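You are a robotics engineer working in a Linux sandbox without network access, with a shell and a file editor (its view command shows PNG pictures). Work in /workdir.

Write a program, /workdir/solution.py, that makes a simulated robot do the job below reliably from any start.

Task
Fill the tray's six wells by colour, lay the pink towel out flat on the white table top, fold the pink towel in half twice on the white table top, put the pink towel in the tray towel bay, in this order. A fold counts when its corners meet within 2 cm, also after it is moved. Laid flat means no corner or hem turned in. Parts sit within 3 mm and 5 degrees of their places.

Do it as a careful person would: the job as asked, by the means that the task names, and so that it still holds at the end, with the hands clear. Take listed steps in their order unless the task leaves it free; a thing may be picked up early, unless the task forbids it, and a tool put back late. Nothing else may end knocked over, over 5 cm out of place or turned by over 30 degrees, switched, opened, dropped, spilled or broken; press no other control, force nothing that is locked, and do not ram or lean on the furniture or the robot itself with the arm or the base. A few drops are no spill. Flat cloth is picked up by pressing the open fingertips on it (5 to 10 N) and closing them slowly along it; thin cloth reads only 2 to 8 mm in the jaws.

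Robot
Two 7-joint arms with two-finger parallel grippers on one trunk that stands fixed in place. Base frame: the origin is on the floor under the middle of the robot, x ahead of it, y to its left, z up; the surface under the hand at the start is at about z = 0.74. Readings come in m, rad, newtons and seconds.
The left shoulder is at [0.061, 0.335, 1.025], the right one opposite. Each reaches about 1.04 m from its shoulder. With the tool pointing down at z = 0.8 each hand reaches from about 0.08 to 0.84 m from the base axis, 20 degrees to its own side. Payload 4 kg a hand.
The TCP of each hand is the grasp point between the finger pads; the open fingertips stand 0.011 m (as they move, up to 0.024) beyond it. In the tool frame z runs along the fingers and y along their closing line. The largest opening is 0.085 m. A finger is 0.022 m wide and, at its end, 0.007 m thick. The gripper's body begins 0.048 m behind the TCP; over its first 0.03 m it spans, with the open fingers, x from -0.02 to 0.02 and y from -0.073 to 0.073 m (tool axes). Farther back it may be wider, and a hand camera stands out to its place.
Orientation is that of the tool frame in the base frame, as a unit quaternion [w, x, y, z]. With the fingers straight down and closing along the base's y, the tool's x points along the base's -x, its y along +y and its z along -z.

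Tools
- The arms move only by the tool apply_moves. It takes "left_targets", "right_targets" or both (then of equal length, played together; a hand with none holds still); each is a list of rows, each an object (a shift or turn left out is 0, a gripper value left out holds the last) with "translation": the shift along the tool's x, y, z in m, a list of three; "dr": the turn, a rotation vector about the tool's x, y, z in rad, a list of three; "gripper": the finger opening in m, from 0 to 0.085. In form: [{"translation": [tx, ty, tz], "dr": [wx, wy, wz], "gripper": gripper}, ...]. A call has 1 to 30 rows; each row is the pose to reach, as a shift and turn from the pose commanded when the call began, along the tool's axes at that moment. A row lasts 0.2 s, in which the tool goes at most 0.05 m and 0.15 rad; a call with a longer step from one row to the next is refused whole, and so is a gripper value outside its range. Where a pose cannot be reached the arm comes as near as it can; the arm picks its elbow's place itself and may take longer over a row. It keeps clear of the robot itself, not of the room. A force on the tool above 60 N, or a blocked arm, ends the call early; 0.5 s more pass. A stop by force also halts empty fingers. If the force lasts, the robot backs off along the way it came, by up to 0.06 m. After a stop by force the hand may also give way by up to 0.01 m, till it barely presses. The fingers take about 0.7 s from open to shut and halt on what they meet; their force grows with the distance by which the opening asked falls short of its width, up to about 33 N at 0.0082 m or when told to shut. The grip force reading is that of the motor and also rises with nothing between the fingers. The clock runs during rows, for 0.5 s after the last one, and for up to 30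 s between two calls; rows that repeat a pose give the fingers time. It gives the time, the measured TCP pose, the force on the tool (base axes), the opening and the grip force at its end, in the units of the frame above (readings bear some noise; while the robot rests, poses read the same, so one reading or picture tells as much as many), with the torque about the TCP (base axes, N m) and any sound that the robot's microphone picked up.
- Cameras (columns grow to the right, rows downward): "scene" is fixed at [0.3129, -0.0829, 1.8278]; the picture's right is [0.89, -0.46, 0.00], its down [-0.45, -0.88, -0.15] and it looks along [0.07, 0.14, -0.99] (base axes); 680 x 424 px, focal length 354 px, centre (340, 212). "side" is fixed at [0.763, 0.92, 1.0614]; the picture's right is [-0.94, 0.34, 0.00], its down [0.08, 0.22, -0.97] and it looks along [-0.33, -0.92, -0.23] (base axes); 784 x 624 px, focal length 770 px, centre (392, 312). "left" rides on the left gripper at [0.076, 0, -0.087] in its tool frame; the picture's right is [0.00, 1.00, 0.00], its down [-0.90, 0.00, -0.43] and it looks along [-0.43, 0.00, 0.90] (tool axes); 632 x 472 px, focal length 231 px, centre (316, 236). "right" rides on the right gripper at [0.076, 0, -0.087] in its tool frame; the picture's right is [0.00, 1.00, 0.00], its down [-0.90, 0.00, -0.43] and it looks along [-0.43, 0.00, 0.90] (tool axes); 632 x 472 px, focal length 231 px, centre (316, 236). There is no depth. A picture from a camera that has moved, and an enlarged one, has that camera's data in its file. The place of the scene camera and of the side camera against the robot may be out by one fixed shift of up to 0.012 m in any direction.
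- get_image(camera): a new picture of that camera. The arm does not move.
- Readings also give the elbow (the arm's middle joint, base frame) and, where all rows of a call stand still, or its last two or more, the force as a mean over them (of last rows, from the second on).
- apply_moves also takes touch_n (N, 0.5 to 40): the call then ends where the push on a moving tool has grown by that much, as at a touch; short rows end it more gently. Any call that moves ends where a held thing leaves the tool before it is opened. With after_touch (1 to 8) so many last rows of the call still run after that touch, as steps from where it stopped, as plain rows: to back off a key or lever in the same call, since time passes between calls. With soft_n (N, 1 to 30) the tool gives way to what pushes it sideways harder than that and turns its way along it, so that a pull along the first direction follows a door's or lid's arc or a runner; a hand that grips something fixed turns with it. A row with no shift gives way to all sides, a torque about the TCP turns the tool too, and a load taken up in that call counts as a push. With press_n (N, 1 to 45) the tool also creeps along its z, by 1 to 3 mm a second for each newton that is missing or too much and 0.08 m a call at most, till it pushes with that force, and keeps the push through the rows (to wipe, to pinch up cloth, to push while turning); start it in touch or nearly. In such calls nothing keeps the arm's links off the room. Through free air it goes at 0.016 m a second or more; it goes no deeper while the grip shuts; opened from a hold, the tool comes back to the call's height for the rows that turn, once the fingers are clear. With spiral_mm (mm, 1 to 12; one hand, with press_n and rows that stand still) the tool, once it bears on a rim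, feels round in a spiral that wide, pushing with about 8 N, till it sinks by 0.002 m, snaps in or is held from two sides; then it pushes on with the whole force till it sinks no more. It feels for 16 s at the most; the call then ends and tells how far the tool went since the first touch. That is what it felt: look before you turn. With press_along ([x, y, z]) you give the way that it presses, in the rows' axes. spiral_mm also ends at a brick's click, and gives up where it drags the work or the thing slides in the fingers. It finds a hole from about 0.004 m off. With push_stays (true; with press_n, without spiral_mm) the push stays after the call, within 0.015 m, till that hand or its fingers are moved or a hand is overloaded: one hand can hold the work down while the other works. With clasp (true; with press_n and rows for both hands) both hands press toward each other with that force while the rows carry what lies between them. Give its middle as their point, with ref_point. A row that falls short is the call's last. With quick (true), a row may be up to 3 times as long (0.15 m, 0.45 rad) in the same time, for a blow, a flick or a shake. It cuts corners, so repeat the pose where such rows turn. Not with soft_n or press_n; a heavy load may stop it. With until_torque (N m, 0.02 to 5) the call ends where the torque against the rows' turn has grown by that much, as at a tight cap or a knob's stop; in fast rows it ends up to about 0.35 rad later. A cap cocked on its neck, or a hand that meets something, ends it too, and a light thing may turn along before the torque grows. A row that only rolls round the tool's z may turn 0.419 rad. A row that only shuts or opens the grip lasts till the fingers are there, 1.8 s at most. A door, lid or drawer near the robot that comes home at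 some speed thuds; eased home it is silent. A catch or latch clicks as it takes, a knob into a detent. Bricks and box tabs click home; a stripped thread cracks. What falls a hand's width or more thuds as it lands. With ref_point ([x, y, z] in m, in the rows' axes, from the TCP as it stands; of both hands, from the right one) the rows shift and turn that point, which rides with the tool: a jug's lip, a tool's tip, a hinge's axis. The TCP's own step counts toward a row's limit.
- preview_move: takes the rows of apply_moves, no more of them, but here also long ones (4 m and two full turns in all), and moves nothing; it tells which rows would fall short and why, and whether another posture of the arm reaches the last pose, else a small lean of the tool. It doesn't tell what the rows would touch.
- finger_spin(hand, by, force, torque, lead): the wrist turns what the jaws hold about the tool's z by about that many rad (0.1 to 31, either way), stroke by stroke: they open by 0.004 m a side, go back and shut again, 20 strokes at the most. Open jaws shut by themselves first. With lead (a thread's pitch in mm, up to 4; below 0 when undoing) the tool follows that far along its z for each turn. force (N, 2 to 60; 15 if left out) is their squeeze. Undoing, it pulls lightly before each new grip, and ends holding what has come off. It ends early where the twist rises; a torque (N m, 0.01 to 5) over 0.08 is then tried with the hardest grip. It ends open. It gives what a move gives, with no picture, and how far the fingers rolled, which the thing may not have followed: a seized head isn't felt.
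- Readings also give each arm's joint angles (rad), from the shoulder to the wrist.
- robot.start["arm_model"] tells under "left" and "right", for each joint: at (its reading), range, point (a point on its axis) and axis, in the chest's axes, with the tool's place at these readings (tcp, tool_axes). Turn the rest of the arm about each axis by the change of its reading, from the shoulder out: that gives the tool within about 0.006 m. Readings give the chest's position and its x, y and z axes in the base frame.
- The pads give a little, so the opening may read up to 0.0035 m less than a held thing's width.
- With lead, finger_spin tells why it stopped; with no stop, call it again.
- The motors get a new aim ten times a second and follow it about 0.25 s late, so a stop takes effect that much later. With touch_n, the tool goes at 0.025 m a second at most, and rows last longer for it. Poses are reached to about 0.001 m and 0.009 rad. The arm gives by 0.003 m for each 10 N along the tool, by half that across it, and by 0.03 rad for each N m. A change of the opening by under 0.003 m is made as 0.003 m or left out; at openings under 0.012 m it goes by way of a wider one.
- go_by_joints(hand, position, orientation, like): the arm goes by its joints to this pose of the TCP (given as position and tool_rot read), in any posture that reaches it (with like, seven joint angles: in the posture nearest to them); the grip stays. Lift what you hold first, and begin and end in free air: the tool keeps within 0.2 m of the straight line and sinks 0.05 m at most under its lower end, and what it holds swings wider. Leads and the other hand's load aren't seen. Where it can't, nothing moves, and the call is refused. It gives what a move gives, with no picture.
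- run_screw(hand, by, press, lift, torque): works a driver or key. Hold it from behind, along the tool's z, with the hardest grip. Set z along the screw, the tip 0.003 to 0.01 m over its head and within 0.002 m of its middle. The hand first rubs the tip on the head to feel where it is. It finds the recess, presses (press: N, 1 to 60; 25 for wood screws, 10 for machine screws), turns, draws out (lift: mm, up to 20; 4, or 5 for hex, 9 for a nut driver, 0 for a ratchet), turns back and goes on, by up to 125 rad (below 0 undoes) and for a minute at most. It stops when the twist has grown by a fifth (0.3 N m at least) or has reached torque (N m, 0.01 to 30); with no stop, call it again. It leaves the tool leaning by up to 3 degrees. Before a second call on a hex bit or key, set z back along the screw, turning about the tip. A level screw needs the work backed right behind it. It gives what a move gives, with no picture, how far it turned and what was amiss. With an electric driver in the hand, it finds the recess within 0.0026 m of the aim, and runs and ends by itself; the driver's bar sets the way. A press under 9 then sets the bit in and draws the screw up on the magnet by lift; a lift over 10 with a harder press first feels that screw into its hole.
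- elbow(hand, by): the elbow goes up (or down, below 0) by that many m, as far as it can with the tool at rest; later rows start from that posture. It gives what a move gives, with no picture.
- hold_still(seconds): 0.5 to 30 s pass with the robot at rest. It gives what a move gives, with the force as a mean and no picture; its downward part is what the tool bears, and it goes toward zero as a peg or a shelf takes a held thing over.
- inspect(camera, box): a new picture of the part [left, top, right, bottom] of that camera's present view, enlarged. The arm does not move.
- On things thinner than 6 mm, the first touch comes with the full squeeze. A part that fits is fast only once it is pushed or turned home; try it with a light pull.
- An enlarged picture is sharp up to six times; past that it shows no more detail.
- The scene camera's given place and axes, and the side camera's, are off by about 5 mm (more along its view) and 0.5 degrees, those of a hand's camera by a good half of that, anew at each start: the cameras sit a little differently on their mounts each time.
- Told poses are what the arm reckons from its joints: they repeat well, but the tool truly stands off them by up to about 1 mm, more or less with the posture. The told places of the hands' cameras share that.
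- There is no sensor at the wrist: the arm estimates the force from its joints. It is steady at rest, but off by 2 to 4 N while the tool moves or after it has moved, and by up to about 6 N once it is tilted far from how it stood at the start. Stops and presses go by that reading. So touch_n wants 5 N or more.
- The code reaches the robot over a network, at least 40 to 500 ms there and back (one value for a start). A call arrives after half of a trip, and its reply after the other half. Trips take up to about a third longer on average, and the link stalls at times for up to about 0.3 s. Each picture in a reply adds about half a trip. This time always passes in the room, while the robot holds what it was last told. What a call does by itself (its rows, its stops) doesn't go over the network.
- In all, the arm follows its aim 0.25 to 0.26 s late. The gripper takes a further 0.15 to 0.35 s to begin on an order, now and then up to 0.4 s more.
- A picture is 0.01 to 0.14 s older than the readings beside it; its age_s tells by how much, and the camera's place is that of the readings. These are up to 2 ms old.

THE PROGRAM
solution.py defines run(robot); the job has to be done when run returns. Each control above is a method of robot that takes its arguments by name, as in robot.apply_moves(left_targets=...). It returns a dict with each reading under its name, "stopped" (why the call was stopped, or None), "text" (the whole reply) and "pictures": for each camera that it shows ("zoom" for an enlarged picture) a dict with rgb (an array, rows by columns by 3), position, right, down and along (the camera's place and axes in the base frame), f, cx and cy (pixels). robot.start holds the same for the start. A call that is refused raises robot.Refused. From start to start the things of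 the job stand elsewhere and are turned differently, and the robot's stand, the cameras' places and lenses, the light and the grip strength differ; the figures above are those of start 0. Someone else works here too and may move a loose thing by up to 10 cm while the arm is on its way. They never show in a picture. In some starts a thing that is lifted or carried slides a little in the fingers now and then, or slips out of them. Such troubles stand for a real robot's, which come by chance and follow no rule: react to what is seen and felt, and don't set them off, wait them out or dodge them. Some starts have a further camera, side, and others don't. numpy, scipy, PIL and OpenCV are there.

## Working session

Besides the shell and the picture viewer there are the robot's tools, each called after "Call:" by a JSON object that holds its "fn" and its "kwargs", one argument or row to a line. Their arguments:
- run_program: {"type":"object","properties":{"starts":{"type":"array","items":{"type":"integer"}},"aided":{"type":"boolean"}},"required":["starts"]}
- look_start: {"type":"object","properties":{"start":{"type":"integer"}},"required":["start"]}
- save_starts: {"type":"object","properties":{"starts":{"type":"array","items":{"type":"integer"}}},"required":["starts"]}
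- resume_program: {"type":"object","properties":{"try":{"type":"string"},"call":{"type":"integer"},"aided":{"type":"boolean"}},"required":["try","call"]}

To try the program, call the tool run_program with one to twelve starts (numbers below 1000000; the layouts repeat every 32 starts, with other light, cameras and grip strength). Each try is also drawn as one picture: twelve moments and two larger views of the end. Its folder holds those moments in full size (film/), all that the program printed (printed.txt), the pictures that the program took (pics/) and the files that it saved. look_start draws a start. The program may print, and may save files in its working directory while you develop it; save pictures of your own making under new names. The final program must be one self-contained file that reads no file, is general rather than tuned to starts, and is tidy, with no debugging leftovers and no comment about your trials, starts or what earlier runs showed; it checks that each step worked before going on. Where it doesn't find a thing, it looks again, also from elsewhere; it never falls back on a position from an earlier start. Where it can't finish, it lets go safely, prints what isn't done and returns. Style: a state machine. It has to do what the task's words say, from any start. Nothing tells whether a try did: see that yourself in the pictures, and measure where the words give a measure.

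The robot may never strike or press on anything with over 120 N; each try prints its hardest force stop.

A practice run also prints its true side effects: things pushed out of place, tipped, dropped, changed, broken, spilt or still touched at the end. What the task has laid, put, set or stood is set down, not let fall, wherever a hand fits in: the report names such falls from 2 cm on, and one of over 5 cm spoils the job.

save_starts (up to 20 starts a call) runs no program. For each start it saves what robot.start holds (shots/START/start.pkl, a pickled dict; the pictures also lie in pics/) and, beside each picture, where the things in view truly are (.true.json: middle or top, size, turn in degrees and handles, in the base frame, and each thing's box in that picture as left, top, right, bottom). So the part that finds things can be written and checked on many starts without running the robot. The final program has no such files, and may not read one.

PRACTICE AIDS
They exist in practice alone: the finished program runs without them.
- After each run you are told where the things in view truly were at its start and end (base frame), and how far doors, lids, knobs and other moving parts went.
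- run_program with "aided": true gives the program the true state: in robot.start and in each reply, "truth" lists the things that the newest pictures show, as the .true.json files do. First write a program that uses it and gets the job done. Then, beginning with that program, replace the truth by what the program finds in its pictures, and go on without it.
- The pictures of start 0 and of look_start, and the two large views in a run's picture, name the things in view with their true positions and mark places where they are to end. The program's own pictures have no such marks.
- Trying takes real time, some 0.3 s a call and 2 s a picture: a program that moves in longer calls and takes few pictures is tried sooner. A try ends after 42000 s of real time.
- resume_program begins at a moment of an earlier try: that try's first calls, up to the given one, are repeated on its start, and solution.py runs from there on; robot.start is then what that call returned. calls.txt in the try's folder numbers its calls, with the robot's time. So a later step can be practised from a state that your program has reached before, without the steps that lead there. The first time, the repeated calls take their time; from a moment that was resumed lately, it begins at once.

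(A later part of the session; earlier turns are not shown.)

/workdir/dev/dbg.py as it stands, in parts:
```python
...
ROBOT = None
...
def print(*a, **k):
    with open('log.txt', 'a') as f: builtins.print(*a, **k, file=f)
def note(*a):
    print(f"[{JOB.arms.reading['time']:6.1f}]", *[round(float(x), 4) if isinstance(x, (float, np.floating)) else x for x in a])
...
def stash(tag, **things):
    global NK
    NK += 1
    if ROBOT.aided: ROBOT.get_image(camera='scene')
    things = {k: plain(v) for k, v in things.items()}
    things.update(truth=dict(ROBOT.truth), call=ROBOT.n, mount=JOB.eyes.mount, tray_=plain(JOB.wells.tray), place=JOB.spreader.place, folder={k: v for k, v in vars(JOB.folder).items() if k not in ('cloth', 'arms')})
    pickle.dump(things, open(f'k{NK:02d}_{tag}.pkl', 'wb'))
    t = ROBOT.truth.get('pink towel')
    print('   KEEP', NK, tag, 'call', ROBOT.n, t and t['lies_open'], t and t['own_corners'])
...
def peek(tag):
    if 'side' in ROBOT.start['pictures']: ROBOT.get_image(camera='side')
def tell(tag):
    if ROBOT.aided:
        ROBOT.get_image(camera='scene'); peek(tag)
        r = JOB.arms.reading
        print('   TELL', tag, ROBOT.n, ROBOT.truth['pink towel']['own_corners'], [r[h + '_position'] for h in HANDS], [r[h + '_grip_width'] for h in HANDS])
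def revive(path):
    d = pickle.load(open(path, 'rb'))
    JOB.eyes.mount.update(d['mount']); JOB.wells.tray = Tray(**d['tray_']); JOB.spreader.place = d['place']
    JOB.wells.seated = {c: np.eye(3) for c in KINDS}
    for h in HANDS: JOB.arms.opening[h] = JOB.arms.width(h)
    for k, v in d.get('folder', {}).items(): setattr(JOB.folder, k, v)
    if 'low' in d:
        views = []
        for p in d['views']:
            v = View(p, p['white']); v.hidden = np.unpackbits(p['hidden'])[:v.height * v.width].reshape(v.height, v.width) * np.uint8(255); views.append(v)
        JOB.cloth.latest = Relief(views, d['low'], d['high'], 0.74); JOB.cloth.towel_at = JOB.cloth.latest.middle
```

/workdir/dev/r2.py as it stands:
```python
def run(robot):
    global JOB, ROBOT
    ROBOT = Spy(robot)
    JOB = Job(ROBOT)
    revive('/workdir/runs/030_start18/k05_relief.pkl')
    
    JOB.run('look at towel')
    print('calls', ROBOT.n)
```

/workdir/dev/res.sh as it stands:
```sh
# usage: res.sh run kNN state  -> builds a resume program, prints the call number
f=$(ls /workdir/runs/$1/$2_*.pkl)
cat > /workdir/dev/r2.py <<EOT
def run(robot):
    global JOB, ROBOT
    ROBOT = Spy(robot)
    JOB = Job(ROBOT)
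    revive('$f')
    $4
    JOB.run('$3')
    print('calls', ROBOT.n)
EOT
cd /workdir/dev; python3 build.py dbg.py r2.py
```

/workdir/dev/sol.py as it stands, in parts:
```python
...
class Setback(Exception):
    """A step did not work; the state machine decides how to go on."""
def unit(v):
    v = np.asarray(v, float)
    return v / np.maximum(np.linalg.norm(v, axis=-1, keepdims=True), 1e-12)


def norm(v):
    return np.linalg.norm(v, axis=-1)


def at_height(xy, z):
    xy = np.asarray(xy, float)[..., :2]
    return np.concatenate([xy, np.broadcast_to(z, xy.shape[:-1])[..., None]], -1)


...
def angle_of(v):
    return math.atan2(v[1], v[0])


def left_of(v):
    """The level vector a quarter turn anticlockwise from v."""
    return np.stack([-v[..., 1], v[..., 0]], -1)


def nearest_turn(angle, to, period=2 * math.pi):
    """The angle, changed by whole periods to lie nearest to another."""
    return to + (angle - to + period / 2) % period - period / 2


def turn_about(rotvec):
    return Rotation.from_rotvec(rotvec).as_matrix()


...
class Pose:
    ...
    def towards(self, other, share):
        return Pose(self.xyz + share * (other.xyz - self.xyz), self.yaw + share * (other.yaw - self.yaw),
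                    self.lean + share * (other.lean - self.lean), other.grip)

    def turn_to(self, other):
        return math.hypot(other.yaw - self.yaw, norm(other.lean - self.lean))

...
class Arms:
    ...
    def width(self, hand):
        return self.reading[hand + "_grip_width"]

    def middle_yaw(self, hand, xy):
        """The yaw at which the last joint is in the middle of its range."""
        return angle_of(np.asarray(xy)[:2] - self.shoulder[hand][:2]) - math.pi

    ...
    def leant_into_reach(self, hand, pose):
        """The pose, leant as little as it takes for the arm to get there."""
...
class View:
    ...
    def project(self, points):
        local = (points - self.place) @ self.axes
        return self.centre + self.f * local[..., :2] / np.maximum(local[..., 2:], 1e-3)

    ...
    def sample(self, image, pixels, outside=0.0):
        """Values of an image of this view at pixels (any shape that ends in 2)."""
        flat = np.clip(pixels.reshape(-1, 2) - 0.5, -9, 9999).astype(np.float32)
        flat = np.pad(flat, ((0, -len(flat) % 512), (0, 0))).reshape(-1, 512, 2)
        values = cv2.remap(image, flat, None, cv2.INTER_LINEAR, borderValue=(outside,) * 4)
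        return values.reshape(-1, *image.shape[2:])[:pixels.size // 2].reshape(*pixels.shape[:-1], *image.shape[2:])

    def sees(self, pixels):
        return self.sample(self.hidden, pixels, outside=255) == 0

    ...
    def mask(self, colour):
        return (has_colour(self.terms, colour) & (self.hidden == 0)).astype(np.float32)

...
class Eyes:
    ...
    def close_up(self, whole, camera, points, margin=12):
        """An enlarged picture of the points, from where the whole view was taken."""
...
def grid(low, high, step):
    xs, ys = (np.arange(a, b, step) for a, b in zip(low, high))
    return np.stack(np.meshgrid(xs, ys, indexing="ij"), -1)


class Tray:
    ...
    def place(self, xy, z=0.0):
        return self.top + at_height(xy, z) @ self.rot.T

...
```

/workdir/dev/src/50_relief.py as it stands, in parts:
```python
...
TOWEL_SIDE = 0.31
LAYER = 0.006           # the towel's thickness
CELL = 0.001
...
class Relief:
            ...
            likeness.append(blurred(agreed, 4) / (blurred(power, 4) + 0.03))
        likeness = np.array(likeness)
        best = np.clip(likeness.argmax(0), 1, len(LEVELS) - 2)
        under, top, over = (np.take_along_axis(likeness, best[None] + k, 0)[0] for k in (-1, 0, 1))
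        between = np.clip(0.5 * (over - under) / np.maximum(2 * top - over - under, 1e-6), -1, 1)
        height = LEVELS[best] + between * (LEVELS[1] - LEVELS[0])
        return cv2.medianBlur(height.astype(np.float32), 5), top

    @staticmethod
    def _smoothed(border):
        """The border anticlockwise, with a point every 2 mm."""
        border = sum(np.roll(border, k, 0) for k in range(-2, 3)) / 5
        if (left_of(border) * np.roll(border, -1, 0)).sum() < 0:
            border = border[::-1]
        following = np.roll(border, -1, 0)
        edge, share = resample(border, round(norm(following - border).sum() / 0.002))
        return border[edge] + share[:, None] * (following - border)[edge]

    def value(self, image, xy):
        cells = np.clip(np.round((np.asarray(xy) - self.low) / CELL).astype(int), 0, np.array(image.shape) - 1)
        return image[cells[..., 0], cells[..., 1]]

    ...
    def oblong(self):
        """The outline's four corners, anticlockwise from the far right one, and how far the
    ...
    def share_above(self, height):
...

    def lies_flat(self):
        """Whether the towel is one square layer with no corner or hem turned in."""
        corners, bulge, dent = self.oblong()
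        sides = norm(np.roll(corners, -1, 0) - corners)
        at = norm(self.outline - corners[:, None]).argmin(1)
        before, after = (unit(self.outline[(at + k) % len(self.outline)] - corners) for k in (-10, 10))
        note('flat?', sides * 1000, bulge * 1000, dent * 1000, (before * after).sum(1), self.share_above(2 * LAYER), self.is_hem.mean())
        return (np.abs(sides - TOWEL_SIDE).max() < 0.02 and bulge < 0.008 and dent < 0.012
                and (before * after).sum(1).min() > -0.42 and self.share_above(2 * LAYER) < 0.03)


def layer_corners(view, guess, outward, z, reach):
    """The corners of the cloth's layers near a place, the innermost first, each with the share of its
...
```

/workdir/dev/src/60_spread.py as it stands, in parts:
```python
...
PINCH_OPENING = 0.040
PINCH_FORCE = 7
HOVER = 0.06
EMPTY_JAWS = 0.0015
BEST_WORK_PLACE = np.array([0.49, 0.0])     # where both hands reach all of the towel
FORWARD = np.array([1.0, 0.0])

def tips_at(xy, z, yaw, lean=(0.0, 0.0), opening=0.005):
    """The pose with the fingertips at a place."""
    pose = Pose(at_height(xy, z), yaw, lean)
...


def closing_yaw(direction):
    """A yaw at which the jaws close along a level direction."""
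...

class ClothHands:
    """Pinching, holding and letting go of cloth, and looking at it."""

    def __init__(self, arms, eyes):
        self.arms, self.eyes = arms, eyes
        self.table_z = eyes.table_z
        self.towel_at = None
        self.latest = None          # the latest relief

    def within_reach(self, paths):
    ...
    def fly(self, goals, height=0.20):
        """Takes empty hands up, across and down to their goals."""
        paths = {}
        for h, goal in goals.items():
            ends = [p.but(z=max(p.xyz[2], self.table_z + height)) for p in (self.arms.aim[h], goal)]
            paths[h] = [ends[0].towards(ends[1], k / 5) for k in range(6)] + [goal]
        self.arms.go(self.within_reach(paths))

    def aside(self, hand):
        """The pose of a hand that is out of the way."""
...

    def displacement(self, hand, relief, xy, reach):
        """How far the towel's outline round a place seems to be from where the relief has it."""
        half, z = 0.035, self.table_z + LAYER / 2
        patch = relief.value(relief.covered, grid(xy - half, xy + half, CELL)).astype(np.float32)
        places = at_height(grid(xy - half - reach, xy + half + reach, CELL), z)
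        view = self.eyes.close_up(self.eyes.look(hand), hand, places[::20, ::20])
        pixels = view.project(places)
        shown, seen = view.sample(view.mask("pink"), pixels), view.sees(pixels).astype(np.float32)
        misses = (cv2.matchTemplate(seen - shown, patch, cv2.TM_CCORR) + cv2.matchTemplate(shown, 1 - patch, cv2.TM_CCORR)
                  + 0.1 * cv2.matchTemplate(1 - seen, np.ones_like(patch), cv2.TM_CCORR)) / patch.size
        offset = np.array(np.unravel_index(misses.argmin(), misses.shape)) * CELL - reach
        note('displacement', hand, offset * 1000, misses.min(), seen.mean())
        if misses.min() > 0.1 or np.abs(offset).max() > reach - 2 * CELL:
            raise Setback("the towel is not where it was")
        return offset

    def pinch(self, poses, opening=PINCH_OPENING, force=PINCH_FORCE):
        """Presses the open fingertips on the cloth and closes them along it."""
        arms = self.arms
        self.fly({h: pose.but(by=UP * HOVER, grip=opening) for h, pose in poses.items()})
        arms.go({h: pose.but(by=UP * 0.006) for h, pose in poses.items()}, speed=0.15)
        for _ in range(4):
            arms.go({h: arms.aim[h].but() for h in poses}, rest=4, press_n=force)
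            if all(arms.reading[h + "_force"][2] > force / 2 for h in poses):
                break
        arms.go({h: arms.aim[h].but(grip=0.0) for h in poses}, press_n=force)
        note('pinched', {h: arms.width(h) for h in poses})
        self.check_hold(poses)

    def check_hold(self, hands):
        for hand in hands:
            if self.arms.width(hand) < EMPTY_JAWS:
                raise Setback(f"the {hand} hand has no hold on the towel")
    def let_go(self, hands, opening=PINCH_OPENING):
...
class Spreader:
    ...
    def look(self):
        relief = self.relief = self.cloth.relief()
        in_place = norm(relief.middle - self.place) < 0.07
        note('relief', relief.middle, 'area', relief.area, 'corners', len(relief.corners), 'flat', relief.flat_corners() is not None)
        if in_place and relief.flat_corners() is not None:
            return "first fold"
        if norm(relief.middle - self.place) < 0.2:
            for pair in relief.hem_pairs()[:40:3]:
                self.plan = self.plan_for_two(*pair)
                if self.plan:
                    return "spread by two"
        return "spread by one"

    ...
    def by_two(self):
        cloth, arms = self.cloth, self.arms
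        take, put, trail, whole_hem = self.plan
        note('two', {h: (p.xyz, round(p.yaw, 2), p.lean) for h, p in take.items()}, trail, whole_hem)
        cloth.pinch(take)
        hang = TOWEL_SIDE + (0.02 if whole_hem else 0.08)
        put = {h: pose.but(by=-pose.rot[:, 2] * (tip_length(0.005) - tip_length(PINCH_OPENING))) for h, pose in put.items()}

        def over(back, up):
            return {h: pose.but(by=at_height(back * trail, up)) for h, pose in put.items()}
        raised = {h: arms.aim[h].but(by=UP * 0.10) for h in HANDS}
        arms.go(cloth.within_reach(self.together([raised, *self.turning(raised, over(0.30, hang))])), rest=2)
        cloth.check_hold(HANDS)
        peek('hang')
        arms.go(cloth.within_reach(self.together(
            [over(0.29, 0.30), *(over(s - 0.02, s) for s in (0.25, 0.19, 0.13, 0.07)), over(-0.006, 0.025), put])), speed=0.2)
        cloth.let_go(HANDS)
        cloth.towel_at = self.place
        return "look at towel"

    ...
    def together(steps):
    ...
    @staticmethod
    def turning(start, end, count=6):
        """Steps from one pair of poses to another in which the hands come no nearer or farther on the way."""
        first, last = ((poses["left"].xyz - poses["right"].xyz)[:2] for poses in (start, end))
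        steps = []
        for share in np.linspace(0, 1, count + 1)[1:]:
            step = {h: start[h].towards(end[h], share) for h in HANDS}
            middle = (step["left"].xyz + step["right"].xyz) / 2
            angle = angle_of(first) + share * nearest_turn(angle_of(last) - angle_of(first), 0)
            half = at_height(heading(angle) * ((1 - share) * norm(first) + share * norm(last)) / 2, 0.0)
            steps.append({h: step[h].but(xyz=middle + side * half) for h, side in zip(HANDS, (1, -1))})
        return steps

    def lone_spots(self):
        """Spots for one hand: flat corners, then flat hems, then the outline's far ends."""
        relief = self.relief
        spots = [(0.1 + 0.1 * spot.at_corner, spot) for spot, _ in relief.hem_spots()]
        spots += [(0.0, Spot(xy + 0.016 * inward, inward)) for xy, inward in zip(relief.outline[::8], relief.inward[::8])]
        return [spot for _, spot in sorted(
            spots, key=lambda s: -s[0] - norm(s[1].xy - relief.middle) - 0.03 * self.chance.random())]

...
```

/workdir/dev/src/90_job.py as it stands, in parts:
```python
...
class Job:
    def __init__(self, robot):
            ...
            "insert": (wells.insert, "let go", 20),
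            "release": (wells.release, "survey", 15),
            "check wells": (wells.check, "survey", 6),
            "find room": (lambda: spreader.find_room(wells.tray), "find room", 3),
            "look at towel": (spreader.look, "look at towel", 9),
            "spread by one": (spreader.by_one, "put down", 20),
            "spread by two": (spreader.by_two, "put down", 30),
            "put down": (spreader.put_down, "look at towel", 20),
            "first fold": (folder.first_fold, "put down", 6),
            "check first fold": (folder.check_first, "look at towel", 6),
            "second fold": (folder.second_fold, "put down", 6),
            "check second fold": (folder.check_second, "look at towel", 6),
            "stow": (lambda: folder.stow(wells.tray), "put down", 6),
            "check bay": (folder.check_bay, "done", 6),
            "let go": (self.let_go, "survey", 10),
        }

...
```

```bash
cd /workdir/dev; python3 - <<'EOF'
import re
s=open('src/60_spread.py').read()
s=s.replace('''        paths = {}
        for h, goal in goals.items():
            ends = [p.but(z=max(p.xyz[2], self.table_z + height)) for p in (self.arms.aim[h], goal)]
''','''        paths = {}
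        for h, goal in goals.items():
            far = norm((goal.xyz - self.arms.aim[h].xyz)[:2]) > 0.08 or self.arms.aim[h].turn_to(goal) > 0.5
            ends = [p.but(z=max(p.xyz[2], self.table_z + (height if far else HOVER))) for p in (self.arms.aim[h], goal)]
''')
a=s.index('    def displacement('); b=s.index('    def pinch(')
s=s[:a]+'''    def cover_round(self, hand, xy, half):
        """Maps of where a hand's camera sees cloth round a place, and of where it sees at all."""
        places = at_height(grid(xy - half, xy + half, CELL), self.table_z + LAYER)
        view = self.eyes.close_up(self.eyes.look(hand), hand, places[::10, ::10])
        pixels = view.project(places)
        return view.sample(view.mask("pink"), pixels), view.sees(pixels).astype(np.float32)

    def displacement(self, hand, patch, xy, reach):
        """How far from its place a hand's camera sees the piece of outline that a map of the cloth shows."""
        shown, seen = self.cover_round(hand, xy, PATCH + reach)
        misses = (cv2.matchTemplate(seen - shown, patch, cv2.TM_CCORR) + cv2.matchTemplate(shown, 1 - patch, cv2.TM_CCORR)
                  + 0.1 * cv2.matchTemplate(1 - seen, np.ones_like(patch), cv2.TM_CCORR)) / patch.size
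        offset = np.array(np.unravel_index(misses.argmin(), misses.shape)) * CELL - reach
        note('displacement', hand, offset * 1000, misses.min(), seen.mean())
        if misses.min() > 0.1 or np.abs(offset).max() > reach - 2 * CELL:
            raise Setback("the towel is not where it was")
        return offset

'''+s[b:]
s=s.replace("EMPTY_JAWS = 0.0015\n","EMPTY_JAWS = 0.0015\nPATCH = 0.03                                # half the side of a piece of outline that is followed\n")
s=s.replace("""len(relief.corners), 'flat', relief.flat_corners() is not None)
        if in_place and relief.flat_corners() is not None:""","""len(relief.corners))
        if in_place and relief.lies_flat():""")
open('src/60_spread.py','w').write(s)
s=open('src/50_relief.py').read()
s=s.replace("bulge < 0.008","bulge < 0.011")
open('src/50_relief.py','w').write(s)
s=open('src/90_job.py').read()
s=s.replace('''            "second fold":''','''            "compare corners": (folder.compare_corners, "look at towel", 30),
            "match corners": (folder.match_corners, "put down", 25),
            "second fold":''')
open('src/90_job.py','w').write(s)
EOF
cp src/70_fold.py old70.py
cat > src/70_fold.py <<'EOF'


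# ------------------------------------------------------------------ folding and stowing the towel

SIDES = {"left": 1, "right": -1}
CREASE_X = 0.48         # where the first fold's crease is set down
# In the second fold the inner layer goes round a smaller bend than the outer one and ends up
# further out. The first fold is laid askew, so that each end of the towel takes half of that.
FAN = 0.017
SKEW = 0.0075
PAIR_LIMIT = 0.0145     # for the two corners of an end, as they will lie after the second fold
CORNER_LIMIT = 0.018    # for any two corners of the packet
LAYINGS = 4             # of the upper layer, in one first fold

TOP_INSET, TOP_SIDE_INSET, TOP_LANDING = 0.004, 0.016, 0.031        # the pinch on the upper layer
END_INSET, END_OPENING, END_LANDING = 0.039, 0.046, 0.058           # the pinch on two layers
STACK_INSET, STACK_OPENING = 0.035, 0.050                           # the pinch on four layers
SIDE_INSET = 0.050
END_APEX = (0.100, 0.108)                                           # along the strip and above the table
ONE_LAYER, TWO_LAYERS, FOUR_LAYERS = 0.0049, 0.0075, 0.0125         # bounds of the jaws' readings


def arc(start, end, apex, shares):
    """Places on half an ellipse from one place up and over to another."""
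    shares = np.asarray(shares)[:, None]
    return start + (end - start) * (1 - np.cos(shares * math.pi)) / 2 + UP * apex * np.sin(shares * math.pi)


class Folder:
    """The states that fold the towel and put it in the bay. The first fold makes a strip that
    runs along to_left and is open towards to_far."""

    def __init__(self, cloth):
        self.cloth, self.arms, self.eyes = cloth, cloth.arms, cloth.eyes
        self.table_z = cloth.table_z
        self.to_left = self.to_far = None
        self.under = self.over = None   # the corners of the strip's layers, by side
        self.inset = None               # of the pinch on the upper layer, by side
        self.layings = 0
        self.stack = None               # the middle of the packet's four corners

    def take_bearings(self, corners):
        self.to_left = unit(corners[1] - corners[0] + corners[2] - corners[3])
        self.to_far = -left_of(self.to_left)

    def first_fold(self, place):
        """Both hands lift the towel by its middle line and draw it down onto the table, crease first."""
        cloth, arms = self.cloth, self.arms
        corners = cloth.latest.oblong()[0]
        self.take_bearings(corners)
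        spots = {"left": corners[1:3].mean(0) - 0.04 * self.to_left, "right": corners[::3].mean(0) + 0.04 * self.to_left}
        yaws = {h: nearest_turn(closing_yaw(self.to_far), arms.middle_yaw(h, spots[h]), math.pi) for h in HANDS}
        cloth.pinch({h: arms.leant_into_reach(h, tips_at(spots[h], self.table_z + LAYER, yaws[h], opening=PINCH_OPENING))
                     for h in HANDS})
        half = norm(spots["left"] - spots["right"]) / 2

        def over(back, up, lean=0.5):
            return {h: tips_at((CREASE_X + back, place[1] + side * half), self.table_z + up,
                               yaws[h] - angle_of(self.to_far), lean * FORWARD) for h, side in SIDES.items()}
        lift = [{h: tips_at(spots[h], self.table_z + up, yaws[h]) for h in HANDS} for up in (0.10, 0.18)]
        arms.go(cloth.within_reach(together([*lift, *turning(lift[-1], over(0.17, 0.18), 4)])), rest=4)
        cloth.check_hold(HANDS)
        arms.go(cloth.within_reach(together(
            [over(*at) for at in ((0.16, 0.14), (0.09, 0.10), (0.06, 0.085), (0.02, 0.05), (0.0, 0.028))])), speed=0.12)
        arms.go({h: arms.aim[h].but(grip=0.026, by=UP * 0.004) for h in HANDS})
        arms.go(cloth.within_reach(together([self.withdrawn(HANDS, 0.03), over(-0.03, 0.14, 0.3)])))
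        cloth.towel_at = np.array([CREASE_X + 0.07, place[1]])
        return "check first fold"

    def withdrawn(self, hands, distance):
        return {h: self.arms.aim[h].but(by=-distance * self.arms.aim[h].rot[:, 2]) for h in hands}

    def check_first(self):
        """Sees that the towel is a strip, and sets the right hand's camera by the left one's measure of it."""
        cloth = self.cloth
        relief = cloth.relief()
        corners, bulge, dent = relief.oblong()
        sides = norm(np.roll(corners, -1, 0) - corners)
        note('strip?', sides * 1000, bulge * 1000, dent * 1000, [relief.share_above(k * LAYER) for k in (1.5, 3, 4, 5)])
        if np.abs(sides - TOWEL_SIDE / np.array([1, 2, 1, 2])).max() > 0.04 or max(bulge, dent) > 0.025:
            raise Setback("the first fold has gone wrong")
        self.take_bearings(corners)
        self.under, self.over = None, {"left": corners[1], "right": corners[0]}
        self.inset, self.layings = dict.fromkeys(HANDS, TOP_INSET), 0
        cloth.fly({h: self.watching(h, self.over[h]).but(grip=PINCH_OPENING) for h in HANDS})
        patch = relief.value(relief.covered, grid(corners[0] - PATCH, corners[0] + PATCH, CELL)).astype(np.float32)
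        error = at_height(cloth.displacement("right", patch, corners[0], 0.014), 0.0)
        self.eyes.mount["right"][:3] -= error @ self.eyes.whole["right"].told_axes
        return "compare corners"

    def outward(self, hand):
        """The ways that the two hems face at the open corner on a hand's side."""
        return np.array([SIDES[hand] * self.to_left, self.to_far])

    def at_corner(self, hand, corner, inset, up, opening=0.005):
        """The pose with the fingertips inside an open corner and the camera outside it."""
        outward = self.outward(hand)
        yaw = nearest_turn(angle_of(-outward[0]), self.arms.middle_yaw(hand, corner))
        return self.arms.leant_into_reach(hand, tips_at(
            corner - [TOP_SIDE_INSET, inset] @ outward, self.table_z + up, yaw, opening=opening))

    def watching(self, hand, corner):
        return self.at_corner(hand, corner, 0.034, 0.082)

    def top_corner(self, hand, guess, layers, reach=0.03):
        """The corner of the uppermost layer near a place."""
        z = self.table_z + layers * LAYER
        view = self.eyes.close_up(self.eyes.look(hand), hand, at_height(guess + np.outer([-reach - 0.015, reach], [1, 1]), z))
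        found = [xy for xy, share in layer_corners(view, guess, self.outward(hand), z, reach) if share > 0.75]
        found = hook(hand, view, guess, self.outward(hand), layers, reach, found)
        if not found:
            raise Setback("a corner of the towel is not where it should be")
        return found[0]

    def pair_offsets(self):
        """From the lower layer's corner to the upper one's at each end, as they will lie after the second fold."""
        left, right = (self.outward(h) @ (self.over[h] - self.under[h]) for h in HANDS)
        return left + [FAN, 0.0], right

    def compare_corners(self):
        self.cloth.fly({h: self.watching(h, self.over[h]).but(grip=PINCH_OPENING) for h in HANDS})
        self.over = {h: self.top_corner(h, self.over[h], 2) for h in HANDS}
        if self.under:
            note('pairs', np.array(self.pair_offsets()) * 1000)
            if norm(self.pair_offsets()).max() < PAIR_LIMIT:
                return "second fold"
        if self.layings >= LAYINGS:
            raise Setback("the first fold's corners do not meet")
        return "match corners"

    def match_corners(self):
        """Both hands lift the upper layer's corners, see the lower ones, and lay them on these."""
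        cloth, arms = self.cloth, self.arms
        self.layings += 1
        self.under = None
        cloth.nip({h: self.at_corner(h, self.over[h], self.inset[h], 2 * LAYER, PINCH_OPENING) for h in HANDS})
        tell('pinched1')
        amiss = {h: (arms.width(h) < EMPTY_JAWS) - (arms.width(h) > ONE_LAYER) for h in HANDS}
        if any(amiss.values()):
            self.inset = {h: self.inset[h] + 0.004 * amiss[h] for h in HANDS}
            cloth.let_go(HANDS, 0.05)
            return "compare corners"
        arms.go({h: [self.at_corner(h, self.over[h], self.inset[h] + 0.005, 0.04), self.watching(h, self.over[h])]
                 for h in HANDS}, speed=0.15, rest=1)
        cloth.check_hold(HANDS)
        under = {h: self.top_corner(h, self.over[h] - 0.008 * self.to_far, 1, 0.036) for h in HANDS}
        span = norm(self.over["left"] - self.over["right"])
        self.to_left = unit(under["left"] - under["right"])
        self.to_far = -left_of(self.to_left)
        middle = (under["left"] + under["right"]) / 2 - SKEW * self.to_left
        along = unit(TOWEL_SIDE * self.to_left + 2 * SKEW * self.to_far)
        goals = {h: middle + side * span / 2 * along for h, side in SIDES.items()}
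        arms.go({h: [self.at_corner(h, goals[h], TOP_LANDING + 0.01, 0.049), self.at_corner(h, goals[h], TOP_LANDING, 0.024)]
                 for h in HANDS}, speed=0.1)
        cloth.check_hold(HANDS)
        note('laying', goals)
        tell('held1')
        arms.go({h: arms.aim[h].but(grip=0.05) for h in HANDS})
        arms.go(cloth.within_reach(together([self.withdrawn(HANDS, 0.05)])))
        self.under, self.over = under, goals
        return "compare corners"

    def second_fold(self):
        """The right hand turns the left end over onto the right end and strokes it smooth."""
        cloth, arms = self.cloth, self.arms
        left, right = ((self.under[h] + self.over[h]) / 2 for h in HANDS)
        to_left = self.to_left = unit(left - right)
        to_far = self.to_far = -left_of(to_left)
        start = left - END_INSET * to_left - SIDE_INSET * to_far
        yaw = nearest_turn(closing_yaw(to_left), arms.middle_yaw("right", start), math.pi)

        def tips(xyz, lean=0.0):
            return arms.leant_into_reach("right", tips_at(xyz, xyz[2], yaw, lean * to_left))
        low = at_height(start, self.table_z + 2 * LAYER)
        top = at_height(start - END_APEX[0] * to_left, self.table_z + END_APEX[1])
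        cloth.fly({"left": cloth.aside("left"), "right": tips(top).but(grip=END_OPENING)})
        patch = cloth.cover_round("right", right, PATCH)[0]
        cloth.pinch({"right": arms.leant_into_reach("right", tips_at(low, low[2], yaw, opening=END_OPENING))}, END_OPENING, 8)
        tell('pinched2')
        if arms.width("right") < TWO_LAYERS:
            raise Setback("the pinch has not caught both layers")
        rise = arc(low, at_height(2 * top - low, low[2]), top[2] - low[2], np.arange(1, 7) / 12)
        arms.go({"right": [tips(xyz) for xyz in rise]}, speed=0.2, rest=1)
        cloth.check_hold(["right"])
        self.stack = right + cloth.displacement("right", patch, right, 0.036)
        tell('top2')
        end = at_height(self.stack - SIDE_INSET * to_far + END_LANDING * to_left, self.table_z + 0.035)
        note('fold2', 'stack', self.stack, 'start', start, 'end', end)
        fall = arc(at_height(2 * top - end, end[2]), end, top[2] - end[2], np.arange(7, 13) / 12)
        arms.go({"right": [tips(xyz, 0.96 * min(1.0, k / 5)) for k, xyz in enumerate(fall, 1)]}, speed=0.2)
        cloth.check_hold(["right"])
        tell('held2')
        arms.go({"right": arms.aim["right"].but(by=UP * 0.004, grip=0.030)})

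        def stroke(along, up):
            return tips(at_height(end[:2] + along * to_left + 0.012 * to_far, self.table_z + up))
        arms.go({"right": [self.withdrawn(["right"], 0.05)["right"], stroke(-0.05, 0.12)]})
        tell('open2')
        arms.go({"right": [stroke(0.055, 0.10).but(grip=0.0), stroke(0.055, 0.031)]}, speed=0.15)
        arms.go({"right": [stroke(0.035, 0.027), stroke(-0.005, 0.027), stroke(-0.03, 0.031), stroke(-0.045, 0.10)]}, speed=0.08)
        cloth.towel_at = self.stack + 0.075 * (to_left - to_far)
        return "check second fold"

    def check_second(self):
        """Sees that the four corners meet and that the towel is a square packet."""
        cloth = self.cloth
        cloth.fly({"right": self.watching("right", self.stack).but(grip=PINCH_OPENING)})
        outward = self.outward("right")
        top = outward @ (self.top_corner("right", self.stack, 4) - self.stack)
        upper, lower = self.pair_offsets()
        corners = np.array([-lower / 2, lower / 2, top, top + upper])
        gap = norm(corners[:, None] - corners).max()
        note('packet corners', corners * 1000, gap * 1000)
        relief = cloth.relief()
        outline, bulge, dent = relief.oblong()
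        sides = norm(np.roll(outline, -1, 0) - outline)
        note('packet?', sides * 1000, bulge * 1000, dent * 1000, [relief.share_above(k * LAYER) for k in (3, 5, 6, 7)])
        if gap > CORNER_LIMIT or np.abs(sides - TOWEL_SIDE / 2).max() > 0.04:
            raise Setback("the second fold's corners do not meet")
        return "stow"

    def stow(self, tray):
        """One hand takes all four layers next to the corners and draws the packet down into the bay."""
        cloth, arms, relief = self.cloth, self.arms, self.cloth.latest
        start = self.stack + STACK_INSET * self.to_left - SIDE_INSET * self.to_far
        trail = tray.rot[:2, 1]
        turn = nearest_turn(angle_of(trail) - angle_of(self.to_left), 0)
        bay = tray.place([0.0, BAY_SHIFT])[:2]
        end = bay + (turn_about(UP * turn) @ at_height(start - relief.middle, 0.0))[:2] + 0.015 * trail
        hand = min(HANDS, key=lambda h: max(norm(xy - arms.shoulder[h][:2]) for xy in (start, end + 0.05 * trail)))
        other = HANDS[hand == "left"]
        yaw = nearest_turn(closing_yaw(self.to_left), arms.middle_yaw(hand, (start + end) / 2), math.pi)
        cloth.fly({other: cloth.aside(other)})
        cloth.pinch({hand: arms.leant_into_reach(hand, tips_at(start, self.table_z + 4 * LAYER, yaw, opening=STACK_OPENING))},
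                    STACK_OPENING, 8)
        tell('pinched3')
        if arms.width(hand) < FOUR_LAYERS:
            raise Setback("the pinch has not caught all four layers")
        floor = self.table_z + TRAY_FLOOR
        lift = [tips_at(start + d * self.to_left, self.table_z + z, yaw) for d, z in ((0.03, 0.08), (0.07, 0.175))]
        lay = [tips_at(end + d * trail, floor + z, yaw + turn)
               for d, z in ((0.09, 0.17), (0.09, 0.118), (0.057, 0.089), (0.012, 0.06), (-0.012, 0.047), (0.0, 0.012))]
        arms.go(cloth.within_reach({hand: lift + [lift[-1].towards(lay[0], k / 4) for k in range(1, 5)]}), speed=0.18, rest=2)
        cloth.check_hold([hand])
        tell('carried')
        arms.go(cloth.within_reach({hand: lay[1:]}), speed=0.12)
        arms.go({hand: arms.aim[hand].but(grip=STACK_OPENING)}, press_n=5)
        arms.go(cloth.within_reach({hand: [arms.aim[hand].but(by=UP * 0.08)]}))
        cloth.towel_at = bay
        return "check bay"

    def check_bay(self):
        self.cloth.relief()
        return "done"
EOF
python3 - <<'EOF'
s=open('/workdir/dev/src/60_spread.py').read()
a=s.index('    @staticmethod\n    def together'); b=s.index('    def lone_spots')
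blk=s[a:b]; s=s[:a]+s[b:]
blk=blk.replace('    @staticmethod\n','')
blk='\n'.join(l[4:] if l.startswith('    ') else l for l in blk.split('\n')).replace('\ndef turning','\n\ndef turning')
s=s.replace('class ClothHands:', blk+'\nclass ClothHands:').replace('self.together','together').replace('self.turning','turning')
s=s.replace('''    def pinch(self, poses, opening=PINCH_OPENING, force=PINCH_FORCE):
        """Presses''','''    def nip(self, poses, opening=PINCH_OPENING, force=PINCH_FORCE):
        """Presses''')
s=s.replace('''for h in poses})
        self.check_hold(poses)
''','''for h in poses})

    def pinch(self, poses, opening=PINCH_OPENING, force=PINCH_FORCE):
        self.nip(poses, opening, force)
        self.check_hold(poses)
''')
open('/workdir/dev/src/60_spread.py','w').write(s)
s=open('/workdir/dev/src/90_job.py').read()
s=s.replace('(folder.first_fold,','(lambda: folder.first_fold(spreader.place),')
open('/workdir/dev/src/90_job.py','w').write(s)
s=open('/workdir/dev/dbg.py').read()
s=s.replace("not in ('cloth', 'arms')","not in ('cloth', 'arms', 'eyes')")
s=s.replace("def revive(path):",'''USE_TRUTH = True
def hook(hand, view, guess, outward, layers, reach, found):
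    stash('corner', views=[view], hand=hand, guess=guess, outward=outward, layers=layers, reach=reach, found=found)
    if not ROBOT.aided: return found
    c = np.array(ROBOT.truth['pink towel']['own_corners'])
    c = c[np.argsort(norm(c[:, :2] - guess))][:4 if layers == 4 else 2]
    true = c[c[:, 2].argmin() if layers == 1 else c[:, 2].argmax()]
    print('   HOOK', hand, layers, 'true-guess', (outward @ (true[:2] - guess) * 1000).round(1), 'z', true[2], 'found-true', [(outward @ (f - true[:2]) * 1000).round(1) for f in found])
    return [true[:2]] if USE_TRUTH else found
def revive(path):''')
s=s.replace("        ROBOT.get_image(camera='scene'); peek(tag)\n","        ROBOT.get_image(camera='scene')\n")
open('/workdir/dev/dbg.py','w').write(s)
EOF
ls /workdir/runs/030_start18/*.pkl; grep -n KEEP /workdir/runs/030_start18/log.txt | cut -c1-100; bash res.sh 030_start18 k05 'look at towel' 'JOB.cloth.towel_at = JOB.spreader.place'; python3 -c "import ast;ast.parse(open('/workdir/solution.py').read())"; sed -n '/^def together/,/^class Cloth/p' src/60_spread.py
```

```text
/workdir/runs/030_start18/k01_relief.pkl
/workdir/runs/030_start18/k02_relief.pkl
/workdir/runs/030_start18/k03_relief.pkl
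/workdir/runs/030_start18/k04_relief.pkl
/workdir/runs/030_start18/k05_relief.pkl
4:   KEEP 1 relief call 14 0.36 [[0.803, 0.211, 0.743], [0.9, 0.153, 0.748], [0.688, 0.125, 0.743], 
12:   KEEP 2 relief call 33 0.36 [[0.803, 0.211, 0.743], [0.9, 0.153, 0.748], [0.688, 0.125, 0.743],
18:   KEEP 3 relief call 54 0.57 [[0.598, -0.067, 0.743], [0.387, -0.278, 0.748], [0.464, -0.079, 0.
24:   KEEP 4 relief call 74 0.72 [[0.647, 0.058, 0.745], [0.639, -0.156, 0.757], [0.417, -0.123, 0.7
30:   KEEP 5 relief call 94 1.0 [[0.649, -0.237, 0.749], [0.339, -0.253, 0.747], [0.331, 0.064, 0.74
def together(steps):
    return {h: [step[h] for step in steps] for h in steps[0]}


def turning(start, end, count=6):
    """Steps from one pair of poses to another in which the hands come no nearer or farther on the way."""
    first, last = ((poses["left"].xyz - poses["right"].xyz)[:2] for poses in (start, end))
    steps = []
    for share in np.linspace(0, 1, count + 1)[1:]:
        step = {h: start[h].towards(end[h], share) for h in HANDS}
        middle = (step["left"].xyz + step["right"].xyz) / 2
        angle = angle_of(first) + share * nearest_turn(angle_of(last) - angle_of(first), 0)
        half = at_height(heading(angle) * ((1 - share) * norm(first) + share * norm(last)) / 2, 0.0)
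        steps.append({h: step[h].but(xyz=middle + side * half) for h, side in zip(HANDS, (1, -1))})
    return steps


class ClothHands:
```

Call:
{"fn": "resume_program", "kwargs": {
  "try": "030_start18",
  "call": 219,
  "aided": true
}}

```text
start 18: the program ran to its end; ended at 753 s after 389 calls; force stops 0; side effects: none; picture: runs/049_start18/film.png
truly, at the start (base frame, m): green mask cup middle [0.57, 0.319, 0.763], turned -73.0 degrees; orange scrub pot middle [0.599, 0.221, 0.765], turned -73.0 degrees; blue toner flask middle [0.617, 0.027, 0.783], turned -94.0 degrees; black charcoal tub middle [0.512, 0.017, 0.766], turned 38.0 degrees; red balm stick middle [0.565, 0.097, 0.771], turned 84.0 degrees; purple face roller middle [0.81, 0.39, 0.796], turned 39.0 degrees; pink towel middle [0.79, 0.198, 0.759], its own corners [[0.803, 0.211, 0.743], [0.9, 0.153, 0.748], [0.688, 0.125, 0.743], [0.773, 0.325, 0.744]], 36% lying open; white table top top [0.608, -0.256, 0.74], turned 90.0 degrees; tray towel bay top [0.39, 0.225, 0.745], turned 90.0 degrees; roller holder middle [0.648, 0.393, 0.753], turned -90.0 degrees; facial tray middle [0.39, 0.269, 0.752], turned -90.0 degrees
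truly, at the end (base frame, m): green mask cup middle [0.463, 0.373, 0.768], turned -74.0 degrees; orange scrub pot middle [0.402, 0.392, 0.77], turned -44.0 degrees; blue toner flask middle [0.36, 0.35, 0.788], turned -93.0 degrees; black charcoal tub middle [0.305, 0.366, 0.771], turned 68.0 degrees; red balm stick middle [0.341, 0.398, 0.776], turned 144.0 degrees; purple face roller middle [0.411, 0.344, 0.801], turned 0.0 degrees; pink towel middle [0.488, -0.104, 0.747], its own corners [[0.592, -0.249, 0.743], [0.657, 0.028, 0.743], [0.403, -0.12, 0.743], [0.313, -0.23, 0.743]], 71% lying open; white table top top [0.608, -0.256, 0.74], turned 90.0 degrees; tray towel bay top [0.39, 0.224, 0.745], turned 90.0 degrees; facial tray middle [0.39, 0.268, 0.752], turned -90.0 degrees
```

```bash
cd /workdir/runs/049_start18; cut -c1-220 log.txt | grep -v KEEP | head -150
```

```text
[ 288.5] == look at towel None
[ 297.3] relief [ 0.4882 -0.0904] area 0.0998 corners 4
[ 297.3] flat? [310.6935 312.093  315.578  310.0203] 5.4499 1.636 [-0.0108 -0.0224 -0.2309 -0.1816] 0.0 1.0
[ 297.3] == first fold None
[ 311.4] pinched {'left': 0.004, 'right': 0.0044}
[ 321.8] == check first fold None
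[ 331.5] strip? [319.9521 152.8529 318.3717 158.1927] 7.9727 7.7633 [np.float64(1.0), np.float64(0.09384000343893736), np.float64(0.014185616644456863), np.float64(0.0)]
[ 338.0] displacement right [-2. -1.] 0.0192 1.0
[ 338.0] == compare corners None
   HOOK left 2 true-guess [-0.   0.3] z 0.755 found-true [array([-0.8,  1.3])]
   HOOK right 2 true-guess [-3.9 -0.3] z 0.755 found-true [array([1.9, 1.5])]
[ 340.5] == match corners None
[ 349.3] pinched {'left': 0.0036, 'right': 0.0027}
   TELL pinched1 49 [[0.616, -0.23, 0.756], [0.622, -0.236, 0.741], [0.624, 0.066, 0.742], [0.612, 0.069, 0.761]] [[0.6118, 0.0591, 0.77], [0.6159, -0.2227, 0.7698]] [0.0036, 0.0027]
   HOOK left 1 true-guess [-6. 16.] z 0.75 found-true [array([0.8, 1.6])]
   HOOK right 1 true-guess [-3. 11.] z 0.743 found-true [array([3.4, 1. ])]
[ 354.2] laying {'left': array([0.6306, 0.0678]), 'right': array([ 0.6143, -0.2478])}
   TELL held1 58 [[0.585, -0.239, 0.774], [0.622, -0.236, 0.743], [0.623, 0.071, 0.75], [0.6, 0.064, 0.78]] [[0.5993, 0.0535, 0.7885], [0.5842, -0.232, 0.7881]] [0.0027, 0.0027]
[ 357.7] == compare corners None
   HOOK left 2 true-guess [-1.8  5.4] z 0.754 found-true [array([0.2, 1. ])]
   HOOK right 2 true-guess [-3.9 15.7] z 0.749 found-true [array([2.7, 0.7])]
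[ 360.4] pairs [[12.0424 13.0162]
 [ 7.9739  8.026 ]]
[ 360.4] == match corners None
[ 367.7] pinched {'left': 0.0027, 'right': 0.0027}
   TELL pinched1 72 [[0.626, -0.241, 0.756], [0.634, -0.236, 0.742], [0.639, 0.069, 0.743], [0.633, 0.065, 0.762]] [[0.6327, 0.0484, 0.7702], [0.626, -0.2277, 0.7697]] [0.0027, 0.0027]
   HOOK left 1 true-guess [ 7. 11.] z 0.751 found-true [array([-0.2,  1. ])]
   HOOK right 1 true-guess [-7. 13.] z 0.743 found-true [array([3., 1.])]
[ 371.8] laying {'left': array([0.6464, 0.0652]), 'right': array([ 0.6274, -0.2442])}
   TELL held1 81 [[0.597, -0.241, 0.773], [0.635, -0.237, 0.743], [0.639, 0.073, 0.751], [0.617, 0.067, 0.779]] [[0.6162, 0.0496, 0.7882], [0.5971, -0.2281, 0.7875]] [0.0027, 0.0027]
[ 374.6] == compare corners None
   HOOK left 2 true-guess [1.8 6.6] z 0.752 found-true [array([0.6, 0.6])]
   HOOK right 2 true-guess [ 0.5 16.6] z 0.748 found-true [array([ 3.1, -0.2])]
[ 377.3] pairs [[11.1811 14.0762]
 [ 7.8832  9.1025]]
[ 377.3] == match corners None
[ 386.0] pinched {'left': 0.0036, 'right': 0.0027}
   TELL pinched1 96 [[0.641, -0.242, 0.756], [0.648, -0.236, 0.741], [0.659, 0.069, 0.741], [0.652, 0.057, 0.742]] [[0.65, 0.0486, 0.7706], [0.6414, -0.2284, 0.7693]] [0.0036, 0.0027]
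   HOOK left 1 true-guess [ 9.  10.9] z 0.751 found-true [array([-35.4, -37.3]), array([-0.2,  1.1])]
   HOOK right 1 true-guess [-12.1  11.8] z 0.743 found-true [array([3.7, 1. ])]
[ 390.2] laying {'left': array([0.6634, 0.0696]), 'right': array([ 0.6402, -0.2416])}
   TELL held1 105 [[0.61, -0.239, 0.775], [0.648, -0.233, 0.743], [0.656, 0.076, 0.751], [0.634, 0.063, 0.76]] [[0.6322, 0.0548, 0.7881], [0.6104, -0.2248, 0.7886]] [0.0032, 0.0027]
[ 392.8] == compare corners None
   HOOK left 2 true-guess [ 6.2 -6.5] z 0.747 found-true [array([ 3. , -0.3]), array([-4.6,  9.3])]
   HOOK right 2 true-guess [-2.1 19.7] z 0.747 found-true [array([3.7, 0.3])]
[ 395.5] pairs [[17.0259  0.9997]
 [ 6.6871 12.1771]]
[ 395.5] == match corners None
[ 402.8] pinched {'left': 0.0056, 'right': 0.0027}
   TELL pinched1 119 [[0.657, -0.237, 0.756], [0.662, -0.232, 0.741], [0.657, 0.075, 0.75], [0.657, 0.063, 0.755]] [[0.6544, 0.0584, 0.7723], [0.6571, -0.2236, 0.7692]] [0.0056, 0.0027]
[ 406.9] == compare corners None
   HOOK left 2 true-guess [0.1 5. ] z 0.747 found-true [array([ 3.9, -1.4]), array([-4.5, 19.4])]
   HOOK right 2 true-guess [ 2.1 -4.9] z 0.757 found-true [array([0.7, 1.3])]
compare corners: the first fold's corners do not meet
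[ 409.6] == look at towel None
[ 420.4] relief [ 0.5947 -0.0813] area 0.0509 corners 0
[ 420.4] == spread by one None
[ 420.4] one right [ 0.6438 -0.235   0.775 ] [-0.  0.] False
[ 436.2] pinched {'right': 0.0027}
[ 449.9] == look at towel None
[ 460.6] relief [ 0.4854 -0.0751] area 0.0625 corners 1
[ 460.6] flat? [285.5579 274.7593 222.2001 227.6625] 37.85 25.2602 [-0.5628 -0.4713 -0.9763 -0.0019] 0.4586 0.4936
[ 460.6] == spread by two None
[ 460.6] two {'left': (array([0.451 , 0.0501, 0.7686]), -5.59, array([0., 0.])), 'right': (array([ 0.338 , -0.18  ,  0.7686]), -1.65, array([0., 0.]))} [1. 0.] False
[ 471.9] pinched {'left': 0.0044, 'right': 0.0032}
[ 482.9] == look at towel None
[ 492.9] relief [ 0.4848 -0.0694] area 0.0961 corners 2
[ 492.9] flat? [320.2251 307.3826 305.788  287.8727] 14.9597 3.1993 [-0.2    -0.1686 -0.1429 -0.1649] 0.0547 0.7711
[ 492.9] == spread by two None
[ 492.9] two {'left': (array([0.3654, 0.0689, 0.7672]), -2.99, array([0.3462, 0.0517])), 'right': (array([0.6201, 0.0871, 0.7686]), -3.04, array([0., 0.]))} [-1. -0.] False
[ 503.6] pinched {'left': 0.004, 'right': 0.004}
[ 516.0] == look at towel None
[ 525.6] relief [ 0.5002 -0.0761] area 0.0999 corners 4
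[ 525.6] flat? [308.7354 314.1367 316.268  310.6989] 7.1787 6.2553 [-0.1047 -0.1815 -0.1401 -0.1696] 0.0005 0.9491
[ 525.6] == first fold None
[ 539.7] pinched {'left': 0.004, 'right': 0.0044}
[ 550.8] == check first fold None
[ 561.1] strip? [313.911  152.4008 321.1625 156.9236] 5.4456 8.0169 [np.float64(1.0), np.float64(0.10858662285442518), np.float64(0.02695749924337412), np.float64(0.002831942582904579)]
[ 567.6] displacement right [1. 2.] 0.0106 1.0
[ 567.6] == compare corners None
   HOOK left 2 true-guess [1.  1.3] z 0.746 found-true [array([ 2.2, -0.5])]
   HOOK right 2 true-guess [ -3.5 -13.5] z 0.744 found-true [array([ 9.9, 13.1])]
[ 570.0] == match corners None
[ 578.6] pinched {'left': 0.0036, 'right': 0.0076}
   TELL pinched1 239 [[0.627, 0.076, 0.742], [0.622, 0.064, 0.763], [0.605, -0.242, 0.75], [0.603, -0.236, 0.755]] [[0.621, 0.0555, 0.7703], [0.6028, -0.2219, 0.7718]] [0.0036, 0.0076]
[ 582.6] == compare corners None
   HOOK left 2 true-guess [-2. -1.] z 0.756 found-true [array([-0.4,  1. ])]
   HOOK right 2 true-guess [-4.2  9.9] z 0.746 found-true [array([ 8.6, 11.3])]
[ 585.4] == match corners None
[ 592.8] pinched {'left': 0.0036, 'right': 0.0056}
   TELL pinched1 253 [[0.629, 0.075, 0.742], [0.621, 0.063, 0.764], [0.621, -0.238, 0.744], [0.617, -0.232, 0.75]] [[0.6208, 0.0539, 0.7707], [0.6172, -0.2166, 0.7706]] [0.0036, 0.0056]
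[ 596.6] == compare corners None
   HOOK left 2 true-guess [-0.1 -4. ] z 0.757 found-true [array([-0.3,  2. ])]
   HOOK right 2 true-guess [-1.9 -7. ] z 0.746 found-true [array([11.5, 17.8])]
[ 599.4] == match corners None
[ 606.3] pinched {'left': 0.0032, 'right': 0.0044}
   TELL pinched1 267 [[0.629, 0.069, 0.742], [0.617, 0.062, 0.765], [0.616, -0.237, 0.744], [0.617, -0.232, 0.741]] [[0.6161, 0.0536, 0.7708], [0.6138, -0.2153, 0.7708]] [0.0032, 0.0044]
   HOOK left 1 true-guess [ 6.2 16.9] z 0.743 found-true [array([-33. , -40.9]), array([ 0.6, -0.1])]
   HOOK right 1 true-guess [-1.2 18. ] z 0.75 found-true [array([3.2, 1.6])]
[ 610.5] laying {'left': array([0.635 , 0.0666]), 'right': array([ 0.6105, -0.2356])}
   TELL held1 276 [[0.628, 0.077, 0.743], [0.604, 0.06, 0.782], [0.582, -0.24, 0.761], [0.618, -0.231, 0.751]] [[0.6036, 0.0515, 0.787], [0.5797, -0.2188, 0.7878]] [0.0027, 0.0044]
[ 614.4] == compare corners None
   HOOK left 2 true-guess [0.6 7. ] z 0.751 found-true [array([ 12.6, -15. ]), array([1.4, 0.2])]
   HOOK right 2 true-guess [-3.9  9.4] z 0.744 found-true [array([13.1,  8.6])]
[ 617.1] pairs [[ 7.4596 14.3171]
 [ 0.9346  2.0314]]
[ 617.1] == match corners None
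[ 624.2] pinched {'left': 0.004, 'right': 0.0048}
   TELL pinched1 290 [[0.642, 0.071, 0.743], [0.639, 0.058, 0.759], [0.626, -0.229, 0.741], [0.625, -0.221, 0.742]] [[0.6389, 0.0486, 0.7714], [0.6254, -0.2154, 0.7718]] [0.004, 0.0048]
   HOOK left 1 true-guess [9.  8.7] z 0.743 found-true [array([ 1.8, -0.3])]
   HOOK right 1 true-guess [ -0.9 -25. ] z 0.809 found-true [array([-22.7,  -3. ]), array([-18.7,  -2.2]), array([-25.1,   6.2])]
[ 628.9] laying {'left': array([0.6477, 0.0616]), 'right': array([ 0.5796, -0.2304])}
   TELL held1 299 [[0.644, 0.071, 0.743], [0.617, 0.061, 0.777], [0.55, -0.223, 0.755], [0.55, -0.215, 0.756]] [[0.6148, 0.0513, 0.7888], [0.552, -0.2082, 0.7886]] [0.0024, 0.0036]
[ 631.8] == compare corners None
   HOOK left 2 true-guess [ 1.3 -6.1] z 0.767 found-true [array([-2.9,  4.1]), array([10.3, -1.1])]
   HOOK right 2 true-guess [-15.2 -96.9] z 0.772 found-true [array([28.4, 80.5])]
[ 634.6] pairs [[   5.016     1.1765]
 [ -13.4755 -104.1269]]
compare corners: the first fold's corners do not meet
[ 634.6] == look at towel None
[ 644.9] relief [ 0.563 -0.083] area 0.0455 corners 1
[ 644.9] == spread by two None
[ 644.9] two {'left': (array([ 0.625 , -0.0772,  0.7682]), -1.57, array([-0.  , -0.17])), 'right': (array([ 0.6237, -0.229 ,  0.7682]), -4.68, array([-0.0057,  0.1699]))} [-1. -0.] False
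[ 654.0] pinched {'left': 0.0, 'right': 0.004}
spread by two: the left hand has no hold on the towel
[ 654.0] == put down None
[ 658.2] == look at towel None
[ 668.4] relief [ 0.5679 -0.0858] area 0.0452 corners 1
[ 668.4] == spread by two None
[ 668.4] two {'left': (array([ 0.6227, -0.094 ,  0.7682]), -1.48, array([ 0.015 , -0.1693])), 'right': (array([ 0.6282, -0.2317,  0.7672]), -4.7, array([-0.0048,  0.35  ]))} [-1. -0.] False
[ 678.2] pinched {'left': 0.0064, 'right': 0.0044}
[ 688.9] == look at towel None
[ 699.2] relief [ 0.501  -0.1371] area 0.0651 corners 2
[ 699.2] flat? [193.253  317.5764 220.4536 296.8653] 14.0618 32.3338 [-0.1664 -0.2533 -0.1116 -0.1021] 0.353 0.5038
[ 699.2] == spread by two None
[ 699.2] two {'left': (array([ 0.6387, -0.2273,  0.767 ]), -6.28, array([ 0.3507, -0.1178])), 'right': (array([ 0.3721, -0.2369,  0.7682]), -3.15, array([ 0.17  , -0.0022]))} [-1. -0.] True
[ 715.8] pinched {'left': 0.006, 'right': 0.0032}
   STOP 365 stopped in row 3 (left hand): the held thing left the tool; the commanded pose is now the measured one
spread by two: a move was stopped: stopped in row 3 (left hand): the held thing left the tool; the commanded pose is now the measured one
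[ 717.2] == put down None
[ 721.8] == look at towel None
[ 733.6] relief [ 0.4449 -0.1144] area 0.0498 corners 1
[ 733.6] flat? [209.9791 287.006  132.9251 308.2513] 28.4957 35.4979 [-0.1125 -0.3063 -0.7098  0.6971] 0.5323 0.2854
[ 733.6] == spread by two None
[ 733.6] two {'left': (array([ 0.3593, -0.1534,  0.7672]), -3.74, array([ 0.2894, -0.1968])), 'right': (array([ 0.4836, -0.2455,  0.7682]), -3.85, array([-0.1296,  0.11  ]))} [1. 0.] False
[ 742.1] pinched {'left': 0.004, 'right': 0.0036}
given up in look at towel
calls 389
```

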